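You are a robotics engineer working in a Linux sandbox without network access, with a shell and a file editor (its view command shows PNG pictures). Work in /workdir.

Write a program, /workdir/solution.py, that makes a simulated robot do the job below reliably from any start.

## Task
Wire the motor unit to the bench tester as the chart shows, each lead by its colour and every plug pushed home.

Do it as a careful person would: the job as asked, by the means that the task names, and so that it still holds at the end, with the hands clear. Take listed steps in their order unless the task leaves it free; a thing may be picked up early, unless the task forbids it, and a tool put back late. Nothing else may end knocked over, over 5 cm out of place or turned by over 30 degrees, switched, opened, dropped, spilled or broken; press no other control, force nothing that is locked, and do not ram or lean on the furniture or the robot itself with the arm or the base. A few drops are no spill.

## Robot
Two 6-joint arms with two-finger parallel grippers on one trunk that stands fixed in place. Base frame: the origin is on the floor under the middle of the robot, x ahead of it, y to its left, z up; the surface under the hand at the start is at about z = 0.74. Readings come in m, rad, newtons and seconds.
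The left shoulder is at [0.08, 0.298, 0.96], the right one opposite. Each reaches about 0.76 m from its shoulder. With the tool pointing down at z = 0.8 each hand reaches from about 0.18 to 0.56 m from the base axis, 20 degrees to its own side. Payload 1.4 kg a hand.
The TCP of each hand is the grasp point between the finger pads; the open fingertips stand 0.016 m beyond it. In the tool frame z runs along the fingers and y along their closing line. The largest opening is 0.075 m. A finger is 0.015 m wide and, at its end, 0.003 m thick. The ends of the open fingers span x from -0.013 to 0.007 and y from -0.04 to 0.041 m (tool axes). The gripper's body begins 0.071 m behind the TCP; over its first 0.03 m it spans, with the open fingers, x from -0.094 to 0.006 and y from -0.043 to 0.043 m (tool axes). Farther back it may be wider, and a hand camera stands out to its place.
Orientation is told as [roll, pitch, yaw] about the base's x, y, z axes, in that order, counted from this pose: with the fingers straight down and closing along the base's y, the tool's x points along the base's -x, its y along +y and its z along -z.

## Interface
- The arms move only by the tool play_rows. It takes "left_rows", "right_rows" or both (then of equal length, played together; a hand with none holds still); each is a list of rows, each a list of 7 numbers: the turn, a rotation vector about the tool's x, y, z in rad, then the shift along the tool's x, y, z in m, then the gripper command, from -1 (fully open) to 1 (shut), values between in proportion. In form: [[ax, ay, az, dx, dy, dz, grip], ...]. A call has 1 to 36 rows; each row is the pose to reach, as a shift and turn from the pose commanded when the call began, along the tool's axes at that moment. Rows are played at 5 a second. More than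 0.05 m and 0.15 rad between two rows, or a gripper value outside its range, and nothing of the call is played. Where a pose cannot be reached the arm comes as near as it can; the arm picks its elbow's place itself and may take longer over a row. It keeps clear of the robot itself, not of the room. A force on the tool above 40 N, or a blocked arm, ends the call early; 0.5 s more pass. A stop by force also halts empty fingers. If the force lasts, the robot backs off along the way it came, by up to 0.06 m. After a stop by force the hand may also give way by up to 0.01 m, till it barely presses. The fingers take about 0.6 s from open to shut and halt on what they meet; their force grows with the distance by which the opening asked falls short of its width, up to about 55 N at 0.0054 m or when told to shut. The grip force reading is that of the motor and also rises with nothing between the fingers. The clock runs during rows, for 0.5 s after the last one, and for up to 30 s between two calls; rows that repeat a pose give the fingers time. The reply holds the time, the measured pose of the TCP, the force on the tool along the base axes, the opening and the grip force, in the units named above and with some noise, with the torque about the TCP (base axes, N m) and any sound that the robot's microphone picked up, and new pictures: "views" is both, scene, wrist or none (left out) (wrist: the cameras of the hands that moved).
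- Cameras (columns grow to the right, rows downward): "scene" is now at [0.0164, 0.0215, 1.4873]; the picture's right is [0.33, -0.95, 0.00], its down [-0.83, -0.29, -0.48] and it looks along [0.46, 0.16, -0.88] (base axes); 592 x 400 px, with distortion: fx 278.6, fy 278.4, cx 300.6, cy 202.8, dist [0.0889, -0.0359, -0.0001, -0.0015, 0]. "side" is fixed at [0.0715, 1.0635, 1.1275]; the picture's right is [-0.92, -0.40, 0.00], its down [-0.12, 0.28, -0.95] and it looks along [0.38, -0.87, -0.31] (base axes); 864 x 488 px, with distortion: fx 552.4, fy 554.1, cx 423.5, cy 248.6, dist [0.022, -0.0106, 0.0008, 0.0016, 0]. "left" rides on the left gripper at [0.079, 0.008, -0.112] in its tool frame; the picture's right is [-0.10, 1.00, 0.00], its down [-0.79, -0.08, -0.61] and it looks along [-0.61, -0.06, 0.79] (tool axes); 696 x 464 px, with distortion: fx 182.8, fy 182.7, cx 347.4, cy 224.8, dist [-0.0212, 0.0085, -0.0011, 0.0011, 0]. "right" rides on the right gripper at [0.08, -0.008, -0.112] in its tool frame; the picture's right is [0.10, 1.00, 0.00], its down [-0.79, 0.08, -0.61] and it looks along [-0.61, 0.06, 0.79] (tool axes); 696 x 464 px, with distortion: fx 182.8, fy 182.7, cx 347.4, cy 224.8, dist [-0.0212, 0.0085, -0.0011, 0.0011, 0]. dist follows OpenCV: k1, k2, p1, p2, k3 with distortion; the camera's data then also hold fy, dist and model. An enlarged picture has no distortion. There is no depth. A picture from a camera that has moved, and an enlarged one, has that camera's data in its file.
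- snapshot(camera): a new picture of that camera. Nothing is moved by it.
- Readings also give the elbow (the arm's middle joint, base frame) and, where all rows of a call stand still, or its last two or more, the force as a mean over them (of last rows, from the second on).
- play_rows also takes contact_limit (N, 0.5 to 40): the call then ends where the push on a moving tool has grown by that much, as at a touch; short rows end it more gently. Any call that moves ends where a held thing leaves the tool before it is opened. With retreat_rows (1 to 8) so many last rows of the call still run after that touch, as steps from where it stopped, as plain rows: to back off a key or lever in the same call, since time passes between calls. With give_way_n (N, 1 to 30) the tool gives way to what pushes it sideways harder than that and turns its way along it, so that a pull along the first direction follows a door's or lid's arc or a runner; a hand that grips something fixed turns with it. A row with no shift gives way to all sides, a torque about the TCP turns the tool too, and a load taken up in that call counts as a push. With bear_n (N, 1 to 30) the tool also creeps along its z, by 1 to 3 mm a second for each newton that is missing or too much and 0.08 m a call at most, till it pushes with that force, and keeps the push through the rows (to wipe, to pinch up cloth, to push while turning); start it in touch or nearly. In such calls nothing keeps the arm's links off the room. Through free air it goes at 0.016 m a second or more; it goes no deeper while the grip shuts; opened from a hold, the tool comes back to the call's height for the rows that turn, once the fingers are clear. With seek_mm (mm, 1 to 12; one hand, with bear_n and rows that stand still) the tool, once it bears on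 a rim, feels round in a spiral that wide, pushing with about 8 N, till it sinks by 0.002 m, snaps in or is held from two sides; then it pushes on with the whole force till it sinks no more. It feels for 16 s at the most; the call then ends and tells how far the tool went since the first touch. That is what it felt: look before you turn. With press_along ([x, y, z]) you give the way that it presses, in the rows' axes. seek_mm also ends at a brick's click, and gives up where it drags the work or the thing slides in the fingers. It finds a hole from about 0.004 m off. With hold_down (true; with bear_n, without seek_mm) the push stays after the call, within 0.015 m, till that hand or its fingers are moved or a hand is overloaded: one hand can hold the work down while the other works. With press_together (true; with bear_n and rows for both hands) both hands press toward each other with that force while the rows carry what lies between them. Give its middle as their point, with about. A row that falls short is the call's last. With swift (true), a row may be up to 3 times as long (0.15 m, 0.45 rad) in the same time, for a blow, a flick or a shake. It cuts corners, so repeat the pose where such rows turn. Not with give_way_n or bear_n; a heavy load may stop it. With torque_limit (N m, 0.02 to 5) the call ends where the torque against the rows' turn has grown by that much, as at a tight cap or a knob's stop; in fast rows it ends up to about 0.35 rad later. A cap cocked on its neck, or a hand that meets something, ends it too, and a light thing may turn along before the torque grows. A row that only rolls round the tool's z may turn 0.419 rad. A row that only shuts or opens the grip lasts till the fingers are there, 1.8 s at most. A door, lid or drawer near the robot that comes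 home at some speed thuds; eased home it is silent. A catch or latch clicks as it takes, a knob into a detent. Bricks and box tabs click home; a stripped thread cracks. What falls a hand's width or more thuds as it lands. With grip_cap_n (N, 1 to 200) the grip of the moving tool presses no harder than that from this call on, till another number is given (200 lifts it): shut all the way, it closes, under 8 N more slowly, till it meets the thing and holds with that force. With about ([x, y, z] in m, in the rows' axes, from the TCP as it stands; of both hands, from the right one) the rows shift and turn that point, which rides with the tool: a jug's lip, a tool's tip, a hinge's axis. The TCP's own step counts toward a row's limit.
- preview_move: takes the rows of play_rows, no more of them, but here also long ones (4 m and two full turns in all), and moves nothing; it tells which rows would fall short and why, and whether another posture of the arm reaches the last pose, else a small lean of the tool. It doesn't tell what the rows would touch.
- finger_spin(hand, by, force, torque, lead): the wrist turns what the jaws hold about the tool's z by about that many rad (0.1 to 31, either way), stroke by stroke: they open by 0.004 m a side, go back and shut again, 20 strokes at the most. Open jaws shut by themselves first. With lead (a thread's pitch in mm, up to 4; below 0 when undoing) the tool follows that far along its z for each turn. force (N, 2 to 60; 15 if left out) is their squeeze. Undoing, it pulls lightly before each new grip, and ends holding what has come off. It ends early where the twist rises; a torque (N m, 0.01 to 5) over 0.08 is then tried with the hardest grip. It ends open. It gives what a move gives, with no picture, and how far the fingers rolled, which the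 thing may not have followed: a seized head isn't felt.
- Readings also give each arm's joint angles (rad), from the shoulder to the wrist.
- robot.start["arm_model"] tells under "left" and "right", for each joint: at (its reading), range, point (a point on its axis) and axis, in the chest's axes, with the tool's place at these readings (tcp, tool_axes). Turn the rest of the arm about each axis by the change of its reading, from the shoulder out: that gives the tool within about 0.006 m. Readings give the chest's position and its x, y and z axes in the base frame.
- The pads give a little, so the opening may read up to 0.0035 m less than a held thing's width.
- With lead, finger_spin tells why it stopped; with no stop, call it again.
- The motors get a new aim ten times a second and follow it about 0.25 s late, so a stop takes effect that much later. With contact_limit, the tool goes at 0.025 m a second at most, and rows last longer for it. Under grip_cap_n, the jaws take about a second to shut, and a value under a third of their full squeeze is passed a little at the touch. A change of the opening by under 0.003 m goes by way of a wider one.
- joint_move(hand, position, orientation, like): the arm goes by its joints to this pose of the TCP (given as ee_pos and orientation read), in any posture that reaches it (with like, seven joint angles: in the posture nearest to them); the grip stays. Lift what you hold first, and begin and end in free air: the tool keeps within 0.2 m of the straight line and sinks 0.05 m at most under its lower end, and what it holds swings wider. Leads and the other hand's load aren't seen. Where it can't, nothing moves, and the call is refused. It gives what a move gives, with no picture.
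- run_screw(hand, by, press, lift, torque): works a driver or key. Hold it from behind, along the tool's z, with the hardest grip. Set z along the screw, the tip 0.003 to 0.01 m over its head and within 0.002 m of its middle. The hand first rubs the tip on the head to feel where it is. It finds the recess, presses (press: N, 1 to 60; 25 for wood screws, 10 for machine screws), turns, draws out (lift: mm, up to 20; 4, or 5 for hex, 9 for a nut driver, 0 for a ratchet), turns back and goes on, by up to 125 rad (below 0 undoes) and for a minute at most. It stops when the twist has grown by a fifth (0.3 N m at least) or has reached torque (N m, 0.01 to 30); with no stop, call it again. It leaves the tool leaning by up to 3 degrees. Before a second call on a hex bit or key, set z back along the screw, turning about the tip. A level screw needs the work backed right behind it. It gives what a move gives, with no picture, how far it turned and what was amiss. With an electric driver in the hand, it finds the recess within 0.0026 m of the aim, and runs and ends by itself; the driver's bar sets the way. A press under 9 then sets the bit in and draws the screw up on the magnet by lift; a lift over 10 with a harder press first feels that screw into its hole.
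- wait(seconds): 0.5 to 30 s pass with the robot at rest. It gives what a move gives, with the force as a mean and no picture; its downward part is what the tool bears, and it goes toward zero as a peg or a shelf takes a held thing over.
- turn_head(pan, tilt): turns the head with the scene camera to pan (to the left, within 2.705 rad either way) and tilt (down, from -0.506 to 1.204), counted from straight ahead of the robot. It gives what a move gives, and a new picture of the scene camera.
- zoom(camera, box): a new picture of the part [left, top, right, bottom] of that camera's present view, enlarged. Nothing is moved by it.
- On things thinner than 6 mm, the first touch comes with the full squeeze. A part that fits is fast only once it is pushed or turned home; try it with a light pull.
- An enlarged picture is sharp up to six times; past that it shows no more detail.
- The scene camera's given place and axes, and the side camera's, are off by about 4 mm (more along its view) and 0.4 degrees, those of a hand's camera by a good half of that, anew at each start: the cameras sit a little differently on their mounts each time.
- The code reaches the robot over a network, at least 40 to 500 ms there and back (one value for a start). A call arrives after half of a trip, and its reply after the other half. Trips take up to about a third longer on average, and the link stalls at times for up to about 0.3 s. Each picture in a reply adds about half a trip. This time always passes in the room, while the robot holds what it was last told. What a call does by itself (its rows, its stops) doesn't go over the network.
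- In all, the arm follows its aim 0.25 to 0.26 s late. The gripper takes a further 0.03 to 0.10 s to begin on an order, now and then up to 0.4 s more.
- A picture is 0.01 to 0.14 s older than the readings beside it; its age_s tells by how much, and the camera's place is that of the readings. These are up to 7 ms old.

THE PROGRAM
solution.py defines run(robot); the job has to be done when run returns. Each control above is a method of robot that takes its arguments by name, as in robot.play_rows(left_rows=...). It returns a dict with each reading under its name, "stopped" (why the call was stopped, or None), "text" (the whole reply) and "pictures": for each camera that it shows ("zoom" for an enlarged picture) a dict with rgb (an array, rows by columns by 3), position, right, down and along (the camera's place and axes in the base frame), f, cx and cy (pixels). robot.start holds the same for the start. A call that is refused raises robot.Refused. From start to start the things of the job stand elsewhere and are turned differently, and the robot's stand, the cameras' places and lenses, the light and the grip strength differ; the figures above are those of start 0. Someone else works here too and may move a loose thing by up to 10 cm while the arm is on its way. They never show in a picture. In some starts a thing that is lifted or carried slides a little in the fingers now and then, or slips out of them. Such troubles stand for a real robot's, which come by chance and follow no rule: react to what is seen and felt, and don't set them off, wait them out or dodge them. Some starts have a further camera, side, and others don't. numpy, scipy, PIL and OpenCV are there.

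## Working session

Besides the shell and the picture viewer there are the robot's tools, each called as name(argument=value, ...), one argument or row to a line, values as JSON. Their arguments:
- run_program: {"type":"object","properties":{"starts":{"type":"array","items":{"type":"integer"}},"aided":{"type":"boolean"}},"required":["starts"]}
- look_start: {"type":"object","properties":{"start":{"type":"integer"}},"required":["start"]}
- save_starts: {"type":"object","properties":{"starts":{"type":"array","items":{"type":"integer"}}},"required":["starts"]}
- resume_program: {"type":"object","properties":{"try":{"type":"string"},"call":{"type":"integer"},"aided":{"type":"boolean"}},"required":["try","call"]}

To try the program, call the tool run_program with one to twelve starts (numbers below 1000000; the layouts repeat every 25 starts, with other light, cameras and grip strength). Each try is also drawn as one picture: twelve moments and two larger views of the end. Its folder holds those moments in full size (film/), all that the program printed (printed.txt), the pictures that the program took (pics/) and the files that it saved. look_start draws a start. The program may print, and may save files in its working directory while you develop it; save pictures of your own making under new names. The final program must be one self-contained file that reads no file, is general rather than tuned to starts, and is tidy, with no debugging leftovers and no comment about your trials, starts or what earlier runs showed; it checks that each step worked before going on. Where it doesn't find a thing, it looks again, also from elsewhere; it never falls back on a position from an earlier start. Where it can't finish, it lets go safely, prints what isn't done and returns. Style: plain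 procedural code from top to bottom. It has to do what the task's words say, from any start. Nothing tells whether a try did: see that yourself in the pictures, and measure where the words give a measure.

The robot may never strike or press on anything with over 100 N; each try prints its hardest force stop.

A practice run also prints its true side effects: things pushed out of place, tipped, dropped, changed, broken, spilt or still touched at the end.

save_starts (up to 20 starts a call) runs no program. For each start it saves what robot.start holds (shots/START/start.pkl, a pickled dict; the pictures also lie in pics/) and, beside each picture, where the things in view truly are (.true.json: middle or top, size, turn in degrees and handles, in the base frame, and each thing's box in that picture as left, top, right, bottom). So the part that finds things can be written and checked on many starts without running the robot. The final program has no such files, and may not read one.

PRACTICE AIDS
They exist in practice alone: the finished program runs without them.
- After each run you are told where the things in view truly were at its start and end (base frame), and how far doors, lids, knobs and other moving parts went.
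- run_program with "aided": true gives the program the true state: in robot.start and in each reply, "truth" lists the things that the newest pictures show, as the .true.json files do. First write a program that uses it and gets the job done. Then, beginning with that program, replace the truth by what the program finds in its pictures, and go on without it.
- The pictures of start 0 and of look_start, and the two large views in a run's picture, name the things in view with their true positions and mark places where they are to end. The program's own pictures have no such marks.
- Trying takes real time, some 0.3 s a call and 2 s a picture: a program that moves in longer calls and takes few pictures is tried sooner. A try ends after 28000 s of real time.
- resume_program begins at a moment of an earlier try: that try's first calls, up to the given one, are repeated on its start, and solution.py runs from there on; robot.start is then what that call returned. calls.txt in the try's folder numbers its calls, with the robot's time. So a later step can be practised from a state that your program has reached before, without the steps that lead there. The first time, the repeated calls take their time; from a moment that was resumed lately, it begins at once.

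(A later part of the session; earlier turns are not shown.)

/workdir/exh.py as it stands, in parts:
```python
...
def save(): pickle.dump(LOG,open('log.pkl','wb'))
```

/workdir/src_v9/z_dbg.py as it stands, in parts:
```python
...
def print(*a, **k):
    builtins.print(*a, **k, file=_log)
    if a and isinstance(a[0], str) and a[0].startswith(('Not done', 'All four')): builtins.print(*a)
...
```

```bash
cd /workdir; sed -n 690,1268p solution.py
```

```text
def level_head(bot):
    """Correct the head camera's height by the height at which it sees the sockets."""
    bot['mount_error']['scene'] = (between_boxes(bot)[2] - SOCKET_Z) * UP
    for box in bot['boxes'].values():
        box['face'] = box['face'][0] - bot['mount_error']['scene'], box['face'][1]


def between_boxes(bot):
    return np.mean([box['face'][0] for box in bot['boxes'].values()], 0)


def find_chart(bot):
    for head_pose in HEAD_POSES:
        face_head(bot, head_pose)
        for y, span in ((-0.05, 0.7), (-0.05, 0.45), (0.35, 0.7), (-0.45, 0.7)):
            rows = read_chart(look(bot, 'scene', between_boxes(bot) + [0.25, y, 0.11], span))
            if rows:
                return rows
    return None


def list_jobs(bot, motor_colours, tester_colours):
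    """One job for each socket. Each box is filled from its inner end outward, so that no plug
    has to be carried across a cable that already hangs from it."""
    motor_is_left = bot['boxes']['motor unit']['face'][0][1] > bot['boxes']['tester']['face'][0][1]
    for name, colours in (('motor unit', motor_colours), ('tester', tester_colours)):
        hand = 'left' if motor_is_left == (name == 'motor unit') else 'right'
        for socket in ((3, 2, 1, 0) if hand == 'left' else (0, 1, 2, 3)):
            box = bot['boxes'][name]
            bot['jobs'].append({'name': name, 'box': box, 'socket': socket, 'colour': colours[socket], 'hand': hand,
                                'state': 'out', 'held': None, 'tries': 0, 'failed': [], 'face_off': np.zeros(3),
                                'pressed': False, 'near': box['face'][0] + [-0.12, 0.14 * SIDE[hand], -0.035]})


def other_end(bot, job):
    return next(each for each in bot['jobs'] if each['colour'] == job['colour'] and each is not job)


def plugs_by_head(bot, pic, colour):
    """Loose plugs only: those in a socket seem to lie behind the face."""
    return [plug for plug in lying_plugs(pic, colour, 0.001, [0.0]) if plug[0][0] < between_boxes(bot)[0] + 0.12
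            and all(box_distance(box, plug[0][None]) > 0.004 for box in bot['boxes'].values())]


def find_plug(bot, job):
    """The job's plug and the head picture that shows it, or None: near where it was, else anywhere."""
    middle, side = between_boxes(bot), SIDE[job['hand']]
    other_is_in = other_end(bot, job)['state'] != 'out'
    for head_pose in HEAD_POSES[:3]:
        face_head(bot, head_pose)
        spots = [(job['near'], 0.5)] + [(middle + [-0.12, y * side, -0.035], 0.65) for y in (0.35, 0.05, 0.6, -0.3)]
        for spot, span in spots:
            pic = look(bot, 'scene', spot, span)
            plugs = [plug for plug in plugs_by_head(bot, pic, job['colour'])
                     if other_is_in or (plug[0][1] - middle[1]) * side > -0.05]
            if plugs:
                plug = max(plugs, key=lambda plug: plug[0][1] * side)
                job['near'] = plug[0]
                return plug, with_others(pic, job['colour'])
    return None


def with_others(pic, colour):
    """The picture with a mask of the leads of all other colours."""
    return dict(pic, others=sum(colour_mask(pic, other) for other in HUES if other != colour).astype(np.float32))


def clutter(pic, plug):
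    """How much of the ground that the fingers need is covered by other leads."""
    ground = np.stack(np.meshgrid(np.linspace(-0.022, 0.016, 20), np.linspace(-0.02, 0.02, 21), [0.0]), -1)[:, :, 0]
    return sample(pic['others'], project(pic, plug[0] - 0.004 * UP + ground @ frame_along(plug[1]).T)).mean()


def is_covered(pic, plug):
    """Whether another lead lies across the plug."""
    spine = plug[0] + np.linspace(-0.03, 0.014, 45)[:, None] * plug[1] + 0.004 * UP
    return sample(pic['others'], project(pic, spine[None])).sum() > 2


def check_sockets(bot):
    """Set each job to 'home', 'proud' or 'out' by what the head sees."""
    face_head(bot, HEAD_POSES[0])
    for name, box in bot['boxes'].items():
        face, inward = box['face'], box['face'][1][:, 0]
        pic = look(bot, 'scene', face[0] - 0.015 * inward, 0.3)
        for job in (job for job in bot['jobs'] if job['name'] == name):
            seat = socket_place(face, job['socket']) - (PIN_TIP - PIN_LENGTH) * inward
            centre, axis, fit = fit_plug(pic, job['colour'], seat, inward, [0.005, 0.002, 0.0003, 0.05, 0.03])
            off = (centre - seat) @ face[1]
            is_in = fit > 0.4 and abs(off[1]) < 0.003 and axis @ inward > 0.97
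            is_home = off[0] > (-0.0012 if job['pressed'] else -0.0005)
            job['state'] = 'out' if not is_in else 'home' if is_home else 'proud'
            job['seen'] = centre, axis


# ---------------------------------------------------------------- taking a plug

def block_distance(points, low, high):
    return np.linalg.norm(np.maximum(np.maximum(low - points, points - high), 0), axis=1).min()


def box_distance(box, points, face=None):
    origin, axes = face or box['face']
    return block_distance((points - origin) @ axes, np.array([0, -BOX_HALF_WIDTH, -0.1]),
                          np.array([BOX_DEPTH, BOX_HALF_WIDTH, TABLE_Z + box['height'] - SOCKET_Z]))


def clearance(bot, place, axes, lead=0.04):
    """How far a hand at that pose stays from the boxes, and from that length of the leads that are in."""
    points = place + HAND_POINTS @ axes.T
    gaps = [box_distance(box, points) for box in bot['boxes'].values()]
    for job in bot['jobs']:
        if job['state'] != 'out':
            face = job['box']['face']
            gaps.append(block_distance((points - socket_place(face, job['socket'])) @ face[1],
                                       np.array([-lead, -0.008, -0.008]), np.array([0, 0.008, 0.008])))
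    return min(gaps)


def grasp_pose(plug, grasp, above=0.0):
    """The hand's pose with the fingertips beside the plug or its cable, just clear of the table."""
    (centre, axis), (twist, tilt, lean, along, aside) = plug, grasp
    yaw, tilt = heading(axis) + twist, tilt + np.clip(np.arcsin(axis[2]), -0.5, 0.07) * np.cos(twist)
    rise = FINGER_REACH * np.cos(tilt) + max(0.006 * np.sin(tilt), -0.012 * np.sin(tilt)) - PLUG_RADIUS + 0.0007
    back, leant = FINGER_REACH * np.sin(tilt) + 0.27 * tilt * above, turn(lean * direction(yaw))
    place = centre + turn(heading(axis) * UP) @ [along, aside, above] - back * direction(yaw)
    return place + (rise + 0.008 * abs(lean)) * leant @ UP, leant @ tool_axes(0, -tilt, yaw)


def barrel_grasps(pic, plug, turns):
    """Grasps on the barrel. Beside another lead they are set off, so that a finger comes down between the two."""
    left = frame_along(plug[1])[:, 1]
    aside = min((0.0, 0.008, -0.008), key=lambda off: clutter(pic, (plug[0] + off * left, plug[1])) + 3 * abs(off))
    return [(*each, 0.001, aside) for each in turns]


def clear_grasps(bot, plug, grasps):
    """The grasps that don't point backward and keep the hand off the boxes, those with room to spare first."""
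    grasps = [grasp for grasp in grasps if np.cos(heading(plug[1]) + grasp[0]) > -0.6]
    gaps = [min(clearance(bot, *grasp_pose(plug, grasp, above)) for above in (0.0, 0.03, 0.06)) for grasp in grasps]
    return [grasp for gap, grasp in sorted(zip(gaps, grasps), key=lambda each: each[0] < 0.012) if gap > 0.006]


def can_reach(bot, hand, plug, grasp):
    """Whether the hand can go down to the plug in that grasp, with some turn and shift to spare."""
    way = [grasp_pose(plug, grasp, OVER_BOXES)]
    for twist, outward in product((0.05, -0.05), (0.006, -0.006)):
        moved = plug[0] + outward * direction(heading(plug[0] - [0, 0.3 * SIDE[hand], 0])), turn(twist * UP) @ plug[1]
        way += [steer(bot, hand, *grasp_pose(moved, grasp, above)) for above in (0.075, 0.0, 0.075)]
    return in_reach(bot, hand, way)


def hover(bot, hand, colour, plug, grasp):
    """Bring the open hand over the plug or stretch of cable. Gives it as the hand camera sees it, or None."""
    bot['grip'][hand], high = OPEN, grasp_pose(plug, grasp, OVER_BOXES)
    travel(bot, hand, [high], 0.04)
    if np.linalg.norm(pose(bot, hand)[0] - high[0]) > 0.07 or not travel(bot, hand, [grasp_pose(plug, grasp, 0.075)]):
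        return None
    pic = look(bot, hand, plug[0], 0.2)
    if grasp in CABLE_GRASPS:
        stretches = [(centre, plug[1]) for centre, _ in lying_cable(pic, colour, plug[0], 0.04)]
        return min(stretches, key=lambda each: np.linalg.norm(each[0] - plug[0]), default=None)
    # The wrist's unknown bend makes the bench seem higher or lower, and a bent cable can hold the plug nose down.
    for height in plug[0][2] + np.array([0, 0.015, -0.015, 0.03]):
        rise = (height - TABLE_Z - PLUG_RADIUS) * UP
        for centre, axis in lying_plugs(dict(pic, position=pic['position'] - rise), colour, 0.012, [0.0, -0.35]):
            if np.linalg.norm(centre + rise - plug[0]) < 0.05 and np.cos(heading(axis) - heading(plug[1])) > 0.94:
                return centre + rise, axis
    return None


def approach(bot, hand, colour, plug, grasps):
    """Hover in the first grasp that is in reach of the plug, also where the hand camera then sees it.
    Gives that grasp, None if there is none, and what hover gives."""
    for grasp in clear_grasps(bot, plug, grasps):
        if can_reach(bot, hand, plug, grasp):
            plug = hover(bot, hand, colour, plug, grasp)
            if plug is None or can_reach(bot, hand, plug, grasp):
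                return grasp, plug
    return None, None


def holds_cable(bot, hand, colour):
    """Whether the shut fingers have a cable between them, and none of another colour."""
    place, axes = pose(bot, hand)
    slit = place + np.linspace(FINGERTIP[0], [0.0055, 0, -0.025], 60) @ axes.T
    pic = with_others(look(bot, hand, slit[20], 0.08), colour)
    wrong = sample(cv2.dilate(pic['others'], np.ones((1, 15))), project(pic, slit[None])).sum()
    return 0.001 < bot['now'][hand + '_grip_width'] < 0.01 and wrong < 4


def take_hold(bot, hand, colour, plug, grasp):
    """From the hover, bring the fingers round the barrel or its tail by the hand camera and shut them.
    Gives the plug's centre and axis in the tool's frame, or None if it isn't held."""
    if not travel(bot, hand, [steer(bot, hand, *grasp_pose(plug, grasp, 0.022))], 0.005, contact_limit=18):
        return None
    pic, error = correct_mount(bot, hand, plug[0])
    plug, free_force = (plug[0] - error, plug[1]), bot['now'][hand + '_force'][2]
    stopped, leeway = False, np.array([0, grasp[4] / 2, 0])
    for heights in ((0.018, 0.0), (0.0,), (0.0,), ()):
        *seen, fit = refit_plug(pic, colour, *plug, [0.005, 0.005, 0.005, 0.15, 0.06])
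        centre, axis = plug = seen if fit > 0.35 else plug
        place, axes = pose(bot, hand)
        off = np.abs((grasp_pose(plug, grasp)[0] - place) @ frame_along(axis) - leeway) - np.abs(leeway)
        touching = stopped or bot['now'][hand + '_force'][2] > free_force + 4
        if fit <= 0.35 or touching or not heights or np.all(off < [0.004, 0.004, 0.0015]):
            break
        way_down = [steer(bot, hand, *grasp_pose(plug, grasp, above)) for above in heights]
        stopped = not travel(bot, hand, way_down, 0.003, contact_limit=14)
        pic = look(bot, hand, plug[0], 0.08)
    if np.any(off > [0.008, 0.007, 0.005]):
        return None
    set_grip(bot, hand, SHUT)
    # The pads bring the plug into the plane between them.
    held = {'hand': hand, 'centre': (centre - place) @ axes * [1, 0, 1], 'axis': unit(axis @ axes * [1, 0, 1])}
    is_held = holds_cable(bot, hand, colour) if grasp in TAIL_GRASPS else holds_barrel(bot, hand)
    return held if is_held else None


def pinch_cable(bot, hand, colour, stretch, grasp):
    """From the hover, set the fingertips on the table on both sides of the cable and shut them.
    Gives the hold as take_hold does, or None."""
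    for above in (0.022, 0.012):
        travel(bot, hand, [steer(bot, hand, *grasp_pose(stretch, grasp, above))], 0.005, contact_limit=18)
    rows = [[0.0] * 6 + [OPEN]] * 10 + [[0.0] * 6 + [SHUT]] * 5
    order(bot, 'play_rows', **{hand + '_rows': rows}, bear_n=3, press_along=(-UP @ pose(bot, hand)[1]).tolist())
    bot['aim'][hand], bot['grip'][hand] = pose(bot, hand), SHUT
    return {'hand': hand} if holds_cable(bot, hand, colour) else None


def let_go(bot, hand):
    set_grip(bot, hand, EASED)
    travel(bot, hand, [raised(bot, hand, 0.03)], 0.01)


def way_to_lay(bot, held, place, axes):
    """The poses that lift the held plug clear and lay it on the table with the hand at that pose.
    One that hangs by its cable touches down first, and the cable is laid out behind it."""
    (now, now_axes), ahead = bot['aim'][held['hand']], axes @ held['centre'] * [1, 1, 0]
    high = max(now[2], place[2] + 0.045 + np.linalg.norm(ahead))
    return [(np.append(now[:2], high), now_axes), (np.append((place + ahead)[:2], high), axes),
            (place + 0.3 * ahead + 0.04 * UP, axes), (place + 0.003 * UP, axes)]


def put_down(bot, hand, way):
    travel(bot, hand, way[:-1])
    travel(bot, hand, way[-1:], 0.005, contact_limit=12)
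    let_go(bot, hand)


def free_spots(bot, job, pic):
    """Places for a plug in front of its box, best first: bare, and with little slack in the cable."""
    side, face, other = SIDE[job['hand']], job['box']['face'], other_end(bot, job)
    anchor = other['near'] if other['held'] else socket_place(other['box']['face'], other['socket'])
    tied = other['held'] or other['state'] != 'out'

    def cost(spot):
        span = np.linalg.norm(spot[0] - anchor)
        cramped = clearance(bot, *grasp_pose(spot, SQUARE_GRASP)) < 0.02
        return (3 * clutter(pic, spot) + cramped + bool(tied and span > LEAD_SPAN) - 0.5 * span
                + 0.5 * abs(face[0][0] - 0.1 - spot[0][0]))

    return sorted([(np.array([face[0][0] - x, face[0][1] + y * side, TABLE_Z + PLUG_RADIUS]), direction(yaw * side))
                   for x in np.arange(0.06, 0.16, 0.015) for y in np.arange(-0.1, 0.2, 0.015)
                   for yaw in (0.7, 1.0)], key=cost)


def ways_to_lift(job, plug, pic, failures):
    """The ways to lift a plug as (hand, purpose, target, grasps), best first: ready for its socket,
    or else just so that it can be moved, by its barrel or by the tail behind that."""
    ways = [(job['hand'], 'plug in', plug, barrel_grasps(pic, plug, PLUGGING_TURNS))] if failures < 2 else []
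    for hand in sorted(SIDE, key=lambda hand: hand != job['hand']):
        for turns in (MOVING_TURNS, LEANING_TURNS) if failures < 3 else ():
            ways.append((hand, 'move', plug, barrel_grasps(pic, plug, turns)))
        ways += [(hand, 'move', plug, TAIL_GRASPS)] if failures < 4 else []
    return ways


def ways_to_pull(bot, job, plug):
    """Like ways_to_lift, for the stretches of its cable that lie clear of all else, the nearest first."""
    pic = with_others(look(bot, 'scene', (plug[0] + between_boxes(bot) - [0.1, 0, 0]) / 2, 0.65), job['colour'])
    stretches = [each for each in lying_cable(pic, job['colour'], plug[0], 0.4)
                 if np.linalg.norm(each[0] - plug[0]) > 0.05 and clutter(pic, each) < 0.005
                 and all(box_distance(box, each[0][None]) > 0.06 for box in bot['boxes'].values())]
    for stretch in sorted(stretches, key=lambda each: np.linalg.norm(each[0] - plug[0]))[::2]:
        for hand in sorted(SIDE, key=lambda hand: SIDE[hand] * (plug[0] - 2 * stretch[0])[1]):
            yield hand, 'pull', stretch, CABLE_GRASPS


def pick_up(bot, job, plug, pic):
    """Make one try for the plug, in the best way that can be done and hasn't failed at this place."""
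    failed = [way for place, way in job['failed'] if np.linalg.norm(place - plug[0]) < 0.01]
    busy = [each['held']['hand'] for each in bot['jobs'] if each['held']]
    lifts, pulls = ways_to_lift(job, plug, pic, len(failed)), ways_to_pull(bot, job, plug)
    for hand, purpose, target, grasps in chain(pulls, lifts) if is_covered(pic, plug) else chain(lifts, pulls):
        if hand in busy:
            continue
        untried = [grasp for grasp in grasps if not any(
            np.allclose([*grasp, *target[0]], each, 0, [0.1] * 3 + [0.015] * 5) for each in failed)]
        grasp, seen = approach(bot, hand, job['colour'], target, untried)
        if grasp is None:
            park(bot, hand)
            continue
        held = seen and (pinch_cable if purpose == 'pull' else take_hold)(bot, hand, job['colour'], seen, grasp)
        # A move that leaves the plug at this place has failed too.
        if not held or purpose != 'plug in':
            job['failed'].append((plug[0], [*grasp, *target[0]]))
        if held:
            job['held'] = dict(held, purpose=purpose, pic=pic)
        else:
            let_go(bot, hand)
            park(bot, hand)
        return
    job['failed'] = []


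def lay_clear(bot, job):
    """Lay a plug that is held in a makeshift way on the best free spot that the hand can reach."""
    hand, centre = job['held']['hand'], job['held']['centre']
    place, axes = bot['aim'][hand]
    now = heading(axes @ job['held']['axis'])
    for spot, part in product(free_spots(bot, job, job['held']['pic'])[::20], (1.0, 0.6, 0.0)):
        swing = np.clip((heading(spot[1]) - now + np.pi) % (2 * np.pi) - np.pi, -2, 2)
        turned = turn(part * swing * UP) @ axes
        goal = place + (spot[0] - job['near'] + (axes - turned) @ centre) * [1, 1, 0]
        way = way_to_lay(bot, job['held'], goal, turned)
        if in_reach(bot, hand, way):
            put_down(bot, hand, way)
            job.update(near=spot[0], failed=[])
            return
    let_go(bot, hand)


def pull_out(bot, job):
    """Draw a plug over the table by its cable, if possible past the place where the hand found room,
    and wide of the cables that hang from the sockets."""
    hand = job['held']['hand']
    place, axes = bot['aim'][hand]
    away = (place - job['near']) * [1, 1, 0]
    for lead, part, swing in product((0.16, 0.04), (1.0, 0.7, 0.5, 0.35), (0.3, 0.0, 0.6, 0.9, -0.4, -0.8)):
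        move = part * turn(swing * np.sign(away[1]) * UP) @ (away + 0.06 * unit(away))
        way = [(place + share * move + 0.03 * UP, axes) for share in (0.0, 0.5, 0.75, 1.0)]
        on_table = (place + move)[0] > between_boxes(bot)[0] - 0.22
        if on_table and min(clearance(bot, *each, lead) for each in way[1:]) > 0.015 and in_reach(bot, hand, way):
            travel(bot, hand, way, 0.005, contact_limit=14)
            job['near'] = job['near'] + part * away
            break
    let_go(bot, hand)


# ---------------------------------------------------------------- plugging it in

def sight(bot, job, held):
    """Look at the held plug and its socket. Updates `held` and gives the pin's tip from the
    socket's mouth, in the face's axes; None if either isn't seen."""
    hand, box = job['hand'], job['box']
    if not holds_barrel(bot, hand):
        return None
    place, axes = pose(bot, hand)
    centre, axis = place + axes @ held['centre'], axes @ held['axis']
    for span in (0.125, 0.2):
        pic = look(bot, hand, centre + 0.004 * UP, span)
        face = see_face(pic, box, box['by_hand'].get(hand, box['face']))
        if face:
            break
    centre, axis, fit = refit_plug(pic, job['colour'], centre, axis, [0.003, 0.003, 0.003, 0.03, 0.1], True)
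    if face is None or fit < 0.36:
        return None
    face = box['by_hand'][hand] = face[0] + face[1] @ job['face_off'], face[1]
    held.update(centre=(centre - place) @ axes, axis=axis @ axes)
    return (centre + PIN_TIP * axis - socket_place(face, job['socket'])) @ face[1]


def lined_up(job, held, axes, gap):
    """The hand's pose, turned least from `axes`, with the pin square to its socket and `gap` short of it."""
    face = job['box']['by_hand'].get(job['hand'], job['box']['face'])
    inward = face[1][:, 0]
    axes = turn(np.cross(axes @ held['axis'], inward)) @ axes
    return socket_place(face, job['socket']) - (gap + PIN_TIP) * inward - axes @ held['centre'], axes


def sits_well(bot, job, held):
    """Whether the plug lies so in the fingers that it can go home without the hand meeting anything."""
    place, axes = lined_up(job, held, pose(bot, job['hand'])[1], -PIN_LENGTH)
    room = box_distance(job['box'], place + HAND_POINTS @ axes.T, job['box']['by_hand'][job['hand']])
    return room > 0.001 and abs(np.arcsin(held['axis'][0]) + TILT) < 0.22 and np.linalg.norm(held['centre']) < 0.022


def line_up(bot, job, held):
    """Bring the pin's tip just short of the socket's mouth. Gives the tip as sight does, or None."""
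    hand, last_gap = job['hand'], None
    for _ in range(8):
        tip = sight(bot, job, held)
        if tip is None or not sits_well(bot, job, held):
            return None
        aside = np.linalg.norm(tip[1:])
        if last_gap == 0.003 and tip[0] > -0.006 and aside < 0.0015:
            break
        last_gap = 0.003 if tip[0] > -0.02 and aside < 0.008 else 0.012
        place, axes = steer(bot, hand, *lined_up(job, held, pose(bot, hand)[1], last_gap))
        inward = job['box']['by_hand'][hand][1][:, 0]
        if aside < 0.003:
            place += 0.25 * job['box']['by_hand'][hand][1][:, 1:] @ tip[1:]
        # Coming from behind each time leaves the joints' friction as it will be in the push.
        if not travel(bot, hand, [(place - 0.007 * inward, axes), (place, axes)], 0.005 if aside < 0.008 else 0.01):
            return None
    else:
        return sight(bot, job, held)
    return tip


def push_home(bot, job, held, tip, caught=False):
    """Push the pin in, harder by stages, till it snaps home; True if it did, else the hand backs off.
    A pin that may have caught already won't snap again, so that one is only pressed gently."""
    hand = job['hand']
    inward, (start, axes) = job['box']['by_hand'][hand][1][:, 0], bot['aim'][hand]
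    mouth, at_rest, bot['heard'] = start - tip[0] * inward, np.array(bot['now'][hand + '_force']), ''

    def pushing(depth, push=0 * UP):
        return leaning(bot, hand, (mouth + depth * inward, axes), push, held['centre'])

    moving = travel(bot, hand, [pushing(max(0.004, tip[0])), pushing(0.008, 5 * inward)], 0.002)
    push = 12 * inward
    for wanted in (None, 17) if caught else (None, 17, 20, 23):
        tip = sight(bot, job, held) if moving and 'snap' not in bot['heard'] else None
        if tip is None or tip[0] < 0.0035 or np.linalg.norm(tip[1:]) > 0.003:
            break
        if wanted:
            push = push + 0.8 * (wanted * inward + bot['now'][hand + '_force'] - at_rest)
        moving = travel(bot, hand, [pushing(0.011, push)], 0.005)
    if moving and 'snap' in bot['heard']:
        # The snap comes a little short of the stop.
        more = np.clip((20 + (bot['now'][hand + '_force'] - at_rest) @ inward) / 4, 0, 2)
        travel(bot, hand, [leaning(bot, hand, bot['aim'][hand], more * inward, held['centre'])], 0.005)
    travel(bot, hand, [pushing(0.0105)], 0.007)
    if caught or 'snap' in bot['heard']:
        return True
    travel(bot, hand, [pushing(-0.012)], 0.005)
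    if job['state'] == 'out' and tip is not None and tip[0] < PIN_LENGTH and np.linalg.norm(tip[1:]) > 0.0012:
        # The pin stood on the rim: the face lies about that deep, and the hole rather to the other side.
        lesson = np.append(0.7 * tip[0], -0.001 * unit(tip[1:]))
        job['face_off'] = np.clip(job['face_off'] + lesson, [0, -0.0015, -0.0015], [0.006, 0.0015, 0.0015])
    return False


def plug_in(bot, job):
    """Take the held plug to its socket and leave it there, or else back on the table."""
    hand, held, picked = job['hand'], job['held'], bot['aim'][job['hand']]
    inward, corrected = job['box']['face'][1][:, 0], job['face_off'].any()
    place, axes = lined_up(job, held, tool_axes(0, -TILT, heading(inward)), 0.022 if job['box']['by_hand'] else 0.04)
    over = place + 0.03 * UP - 0.015 * inward
    lifted = np.append(picked[0][:2], over[2])
    lifted -= max(0.0, (lifted - over) @ inward) * inward * 0.5
    if travel(bot, hand, [(picked[0] + 0.02 * UP, picked[1]), (lifted, picked[1]), (over, axes), (place, axes)]):
        for _ in range(4):
            tip = line_up(bot, job, held)
            if tip is None:
                break
            if push_home(bot, job, held, tip):
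                job['state'] = 'home'
                break
    # What an earlier miss suggested gets this one chance.
    if corrected:
        job['face_off'] = np.zeros(3)
    if job['state'] == 'out' and holds_barrel(bot, hand):
        place, axes = bot['aim'][hand]
        travel(bot, hand, [(place - 0.015 * inward, axes)])
        put_down(bot, hand, way_to_lay(bot, held, *picked))
    else:
        let_go(bot, hand)


def deliver(bot, job):
    if job['held']['purpose'] == 'plug in':
        plug_in(bot, job)
    elif job['held']['purpose'] == 'move':
        lay_clear(bot, job)
    else:
        pull_out(bot, job)
    park(bot, job['held']['hand'])
    job['held'] = None


def push_again(bot, job):
    """Take hold of a plug that stands proud of its socket and press it, or the next time plug it in afresh."""
    hand = job['hand']
    plug = hover(bot, hand, job['colour'], job['seen'], SQUARE_GRASP)
    held = plug and take_hold(bot, hand, job['colour'], plug, SQUARE_GRASP)
    if held:
        tip = sight(bot, job, held)
        for _ in range(3):
            if tip is None or push_home(bot, job, held, tip, caught=not job['pressed']):
                break
            tip = line_up(bot, job, held)
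    job['pressed'] = True
    let_go(bot, hand)
    park(bot, hand)


# ---------------------------------------------------------------- the job

def take_next(bot, jobs, most_tries):
    """Take hold of the first of the jobs' plugs that lies free, or else of the least covered one.
    Gives its job, or None once no job is left that may still be tried."""
    while jobs := [job for job in jobs if job['state'] == 'out' and job['tries'] < most_tries]:
        found = []
        for job in jobs:
            seen = find_plug(bot, job)
            if seen is None:
                job['tries'] += 4
                continue
            found.append((clutter(seen[1], seen[0]), job, *seen))
            if found[-1][0] < 0.02:
                break
        if found:
            _, job, plug, pic = min(found, key=lambda each: each[0])
            job['tries'] += 1
            pick_up(bot, job, plug, pic)
            if job['held']:
                return job
    return None


def slack_given(job):
    """How far toward the lead's other end a held plug goes next."""
    way = (job['near'] - socket_place(job['box']['face'], job['socket']))[1] * SIDE[job['hand']]
    return way if job['held']['purpose'] == 'plug in' else -1.0


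def wire_front_leads(bot):
    """The two leads nearest the bench's edge could slide off it, so one end is held while the
    other is moved. The end that gives the cable more slack goes first."""
    found = [job for job in bot['jobs'] if job['hand'] == 'left' and find_plug(bot, job)]
    for front in sorted(found, key=lambda job: job['near'][0])[:2]:
        while ends := [job for job in (front, other_end(bot, front)) if job['held'] or take_next(bot, [job], 4)]:
            deliver(bot, max(ends, key=slack_given))


def wire(bot):
    """Do the job. Gives what is left undone, as a list of sentences."""
    if not find_boxes(bot):
        return ['nothing is wired: the sockets of the motor unit and the tester were not both found']
    chart = find_chart(bot)
    if chart is None:
        return ['nothing is wired: the chart could not be read']
    list_jobs(bot, *chart)
    wire_front_leads(bot)
    for most_tries in (4, 8, 12):
        for name in bot['boxes']:
            while job := take_next(bot, [job for job in bot['jobs'] if job['name'] == name], most_tries):
                deliver(bot, job)
        check_sockets(bot)
        proud = [job for job in bot['jobs'] if job['state'] == 'proud']
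        for job in proud:
            push_again(bot, job)
        if proud:
            check_sockets(bot)
        if all(job['state'] == 'home' for job in bot['jobs']):
            break
    return [f"the {job['colour']} plug is not home in socket {job['socket'] + 1} from the left of the {job['name']}"
            for job in bot['jobs'] if job['state'] != 'home']


def run(robot):
    bot = begin(robot)
    try:
        for hand in SIDE:
            park(bot, hand)
            place, axes = pose(bot, hand)
            correct_mount(bot, hand, place + axes @ FINGERTIP[0])
        undone = wire(bot)
    except robot.Refused as refusal:
        undone = [f'the wiring is unfinished: the robot refused a call ({refusal})']
        for hand in SIDE:
            if not bot['parked'][hand]:
                let_go(bot, hand)
                park(bot, hand)
    print('\n'.join('Not done: ' + line for line in undone) or 'All four leads are wired as the chart shows.')
```

```bash
cd /workdir; cat > sheet_tmp.py <<'E'
import sys,glob,os
from PIL import Image, ImageDraw
run,a,b,out=sys.argv[1],int(sys.argv[2]),int(sys.argv[3]),sys.argv[4]
fs=[f for f in sorted(glob.glob(f'runs/{run}/pics/*_zoom.png')) if a<=int(os.path.basename(f)[:3])<=b]
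W,H=200,134; n=8
im=Image.new('RGB',(W*n,H*((len(fs)+n-1)//n)))
for i,f in enumerate(fs):
    p=Image.open(f).convert('RGB').resize((W,H)); ImageDraw.Draw(p).text((2,2),os.path.basename(f)[:3],fill=(255,255,0))
    im.paste(p,(i%n*W,i//n*H))
im.save(out); print(len(fs))
E
python3 sheet_tmp.py 056_start11002 100 435 /tmp/s11002.png; python3 sheet_tmp.py 056_start11019 170 500 /tmp/s11019.png; ls *.py | head -50
```

```text
112
104
chk.py
dev.py
ed.py
ex1.py
ex2.py
ex3.py
ex4.py
ex5.py
ex6.py
ex7.py
ex8.py
ex9.py
exc.py
exh.py
final_v5.py
final_v6.py
final_v7.py
final_v8.py
final_v9.py
ident.py
kin.py
lib0.py
meas.py
mkresume.py
mkresume2.py
mont.py
probe1.py
reach.py
reach2.py
reach3.py
resume.py
resume_run.py
sheet_tmp.py
solution.py
summ.py
t1.py
t10.py
t11.py
t12.py
t13.py
t14.py
t15.py
t16.py
t17.py
t18.py
t19.py
t2.py
t20.py
t21.py
t22.py
```

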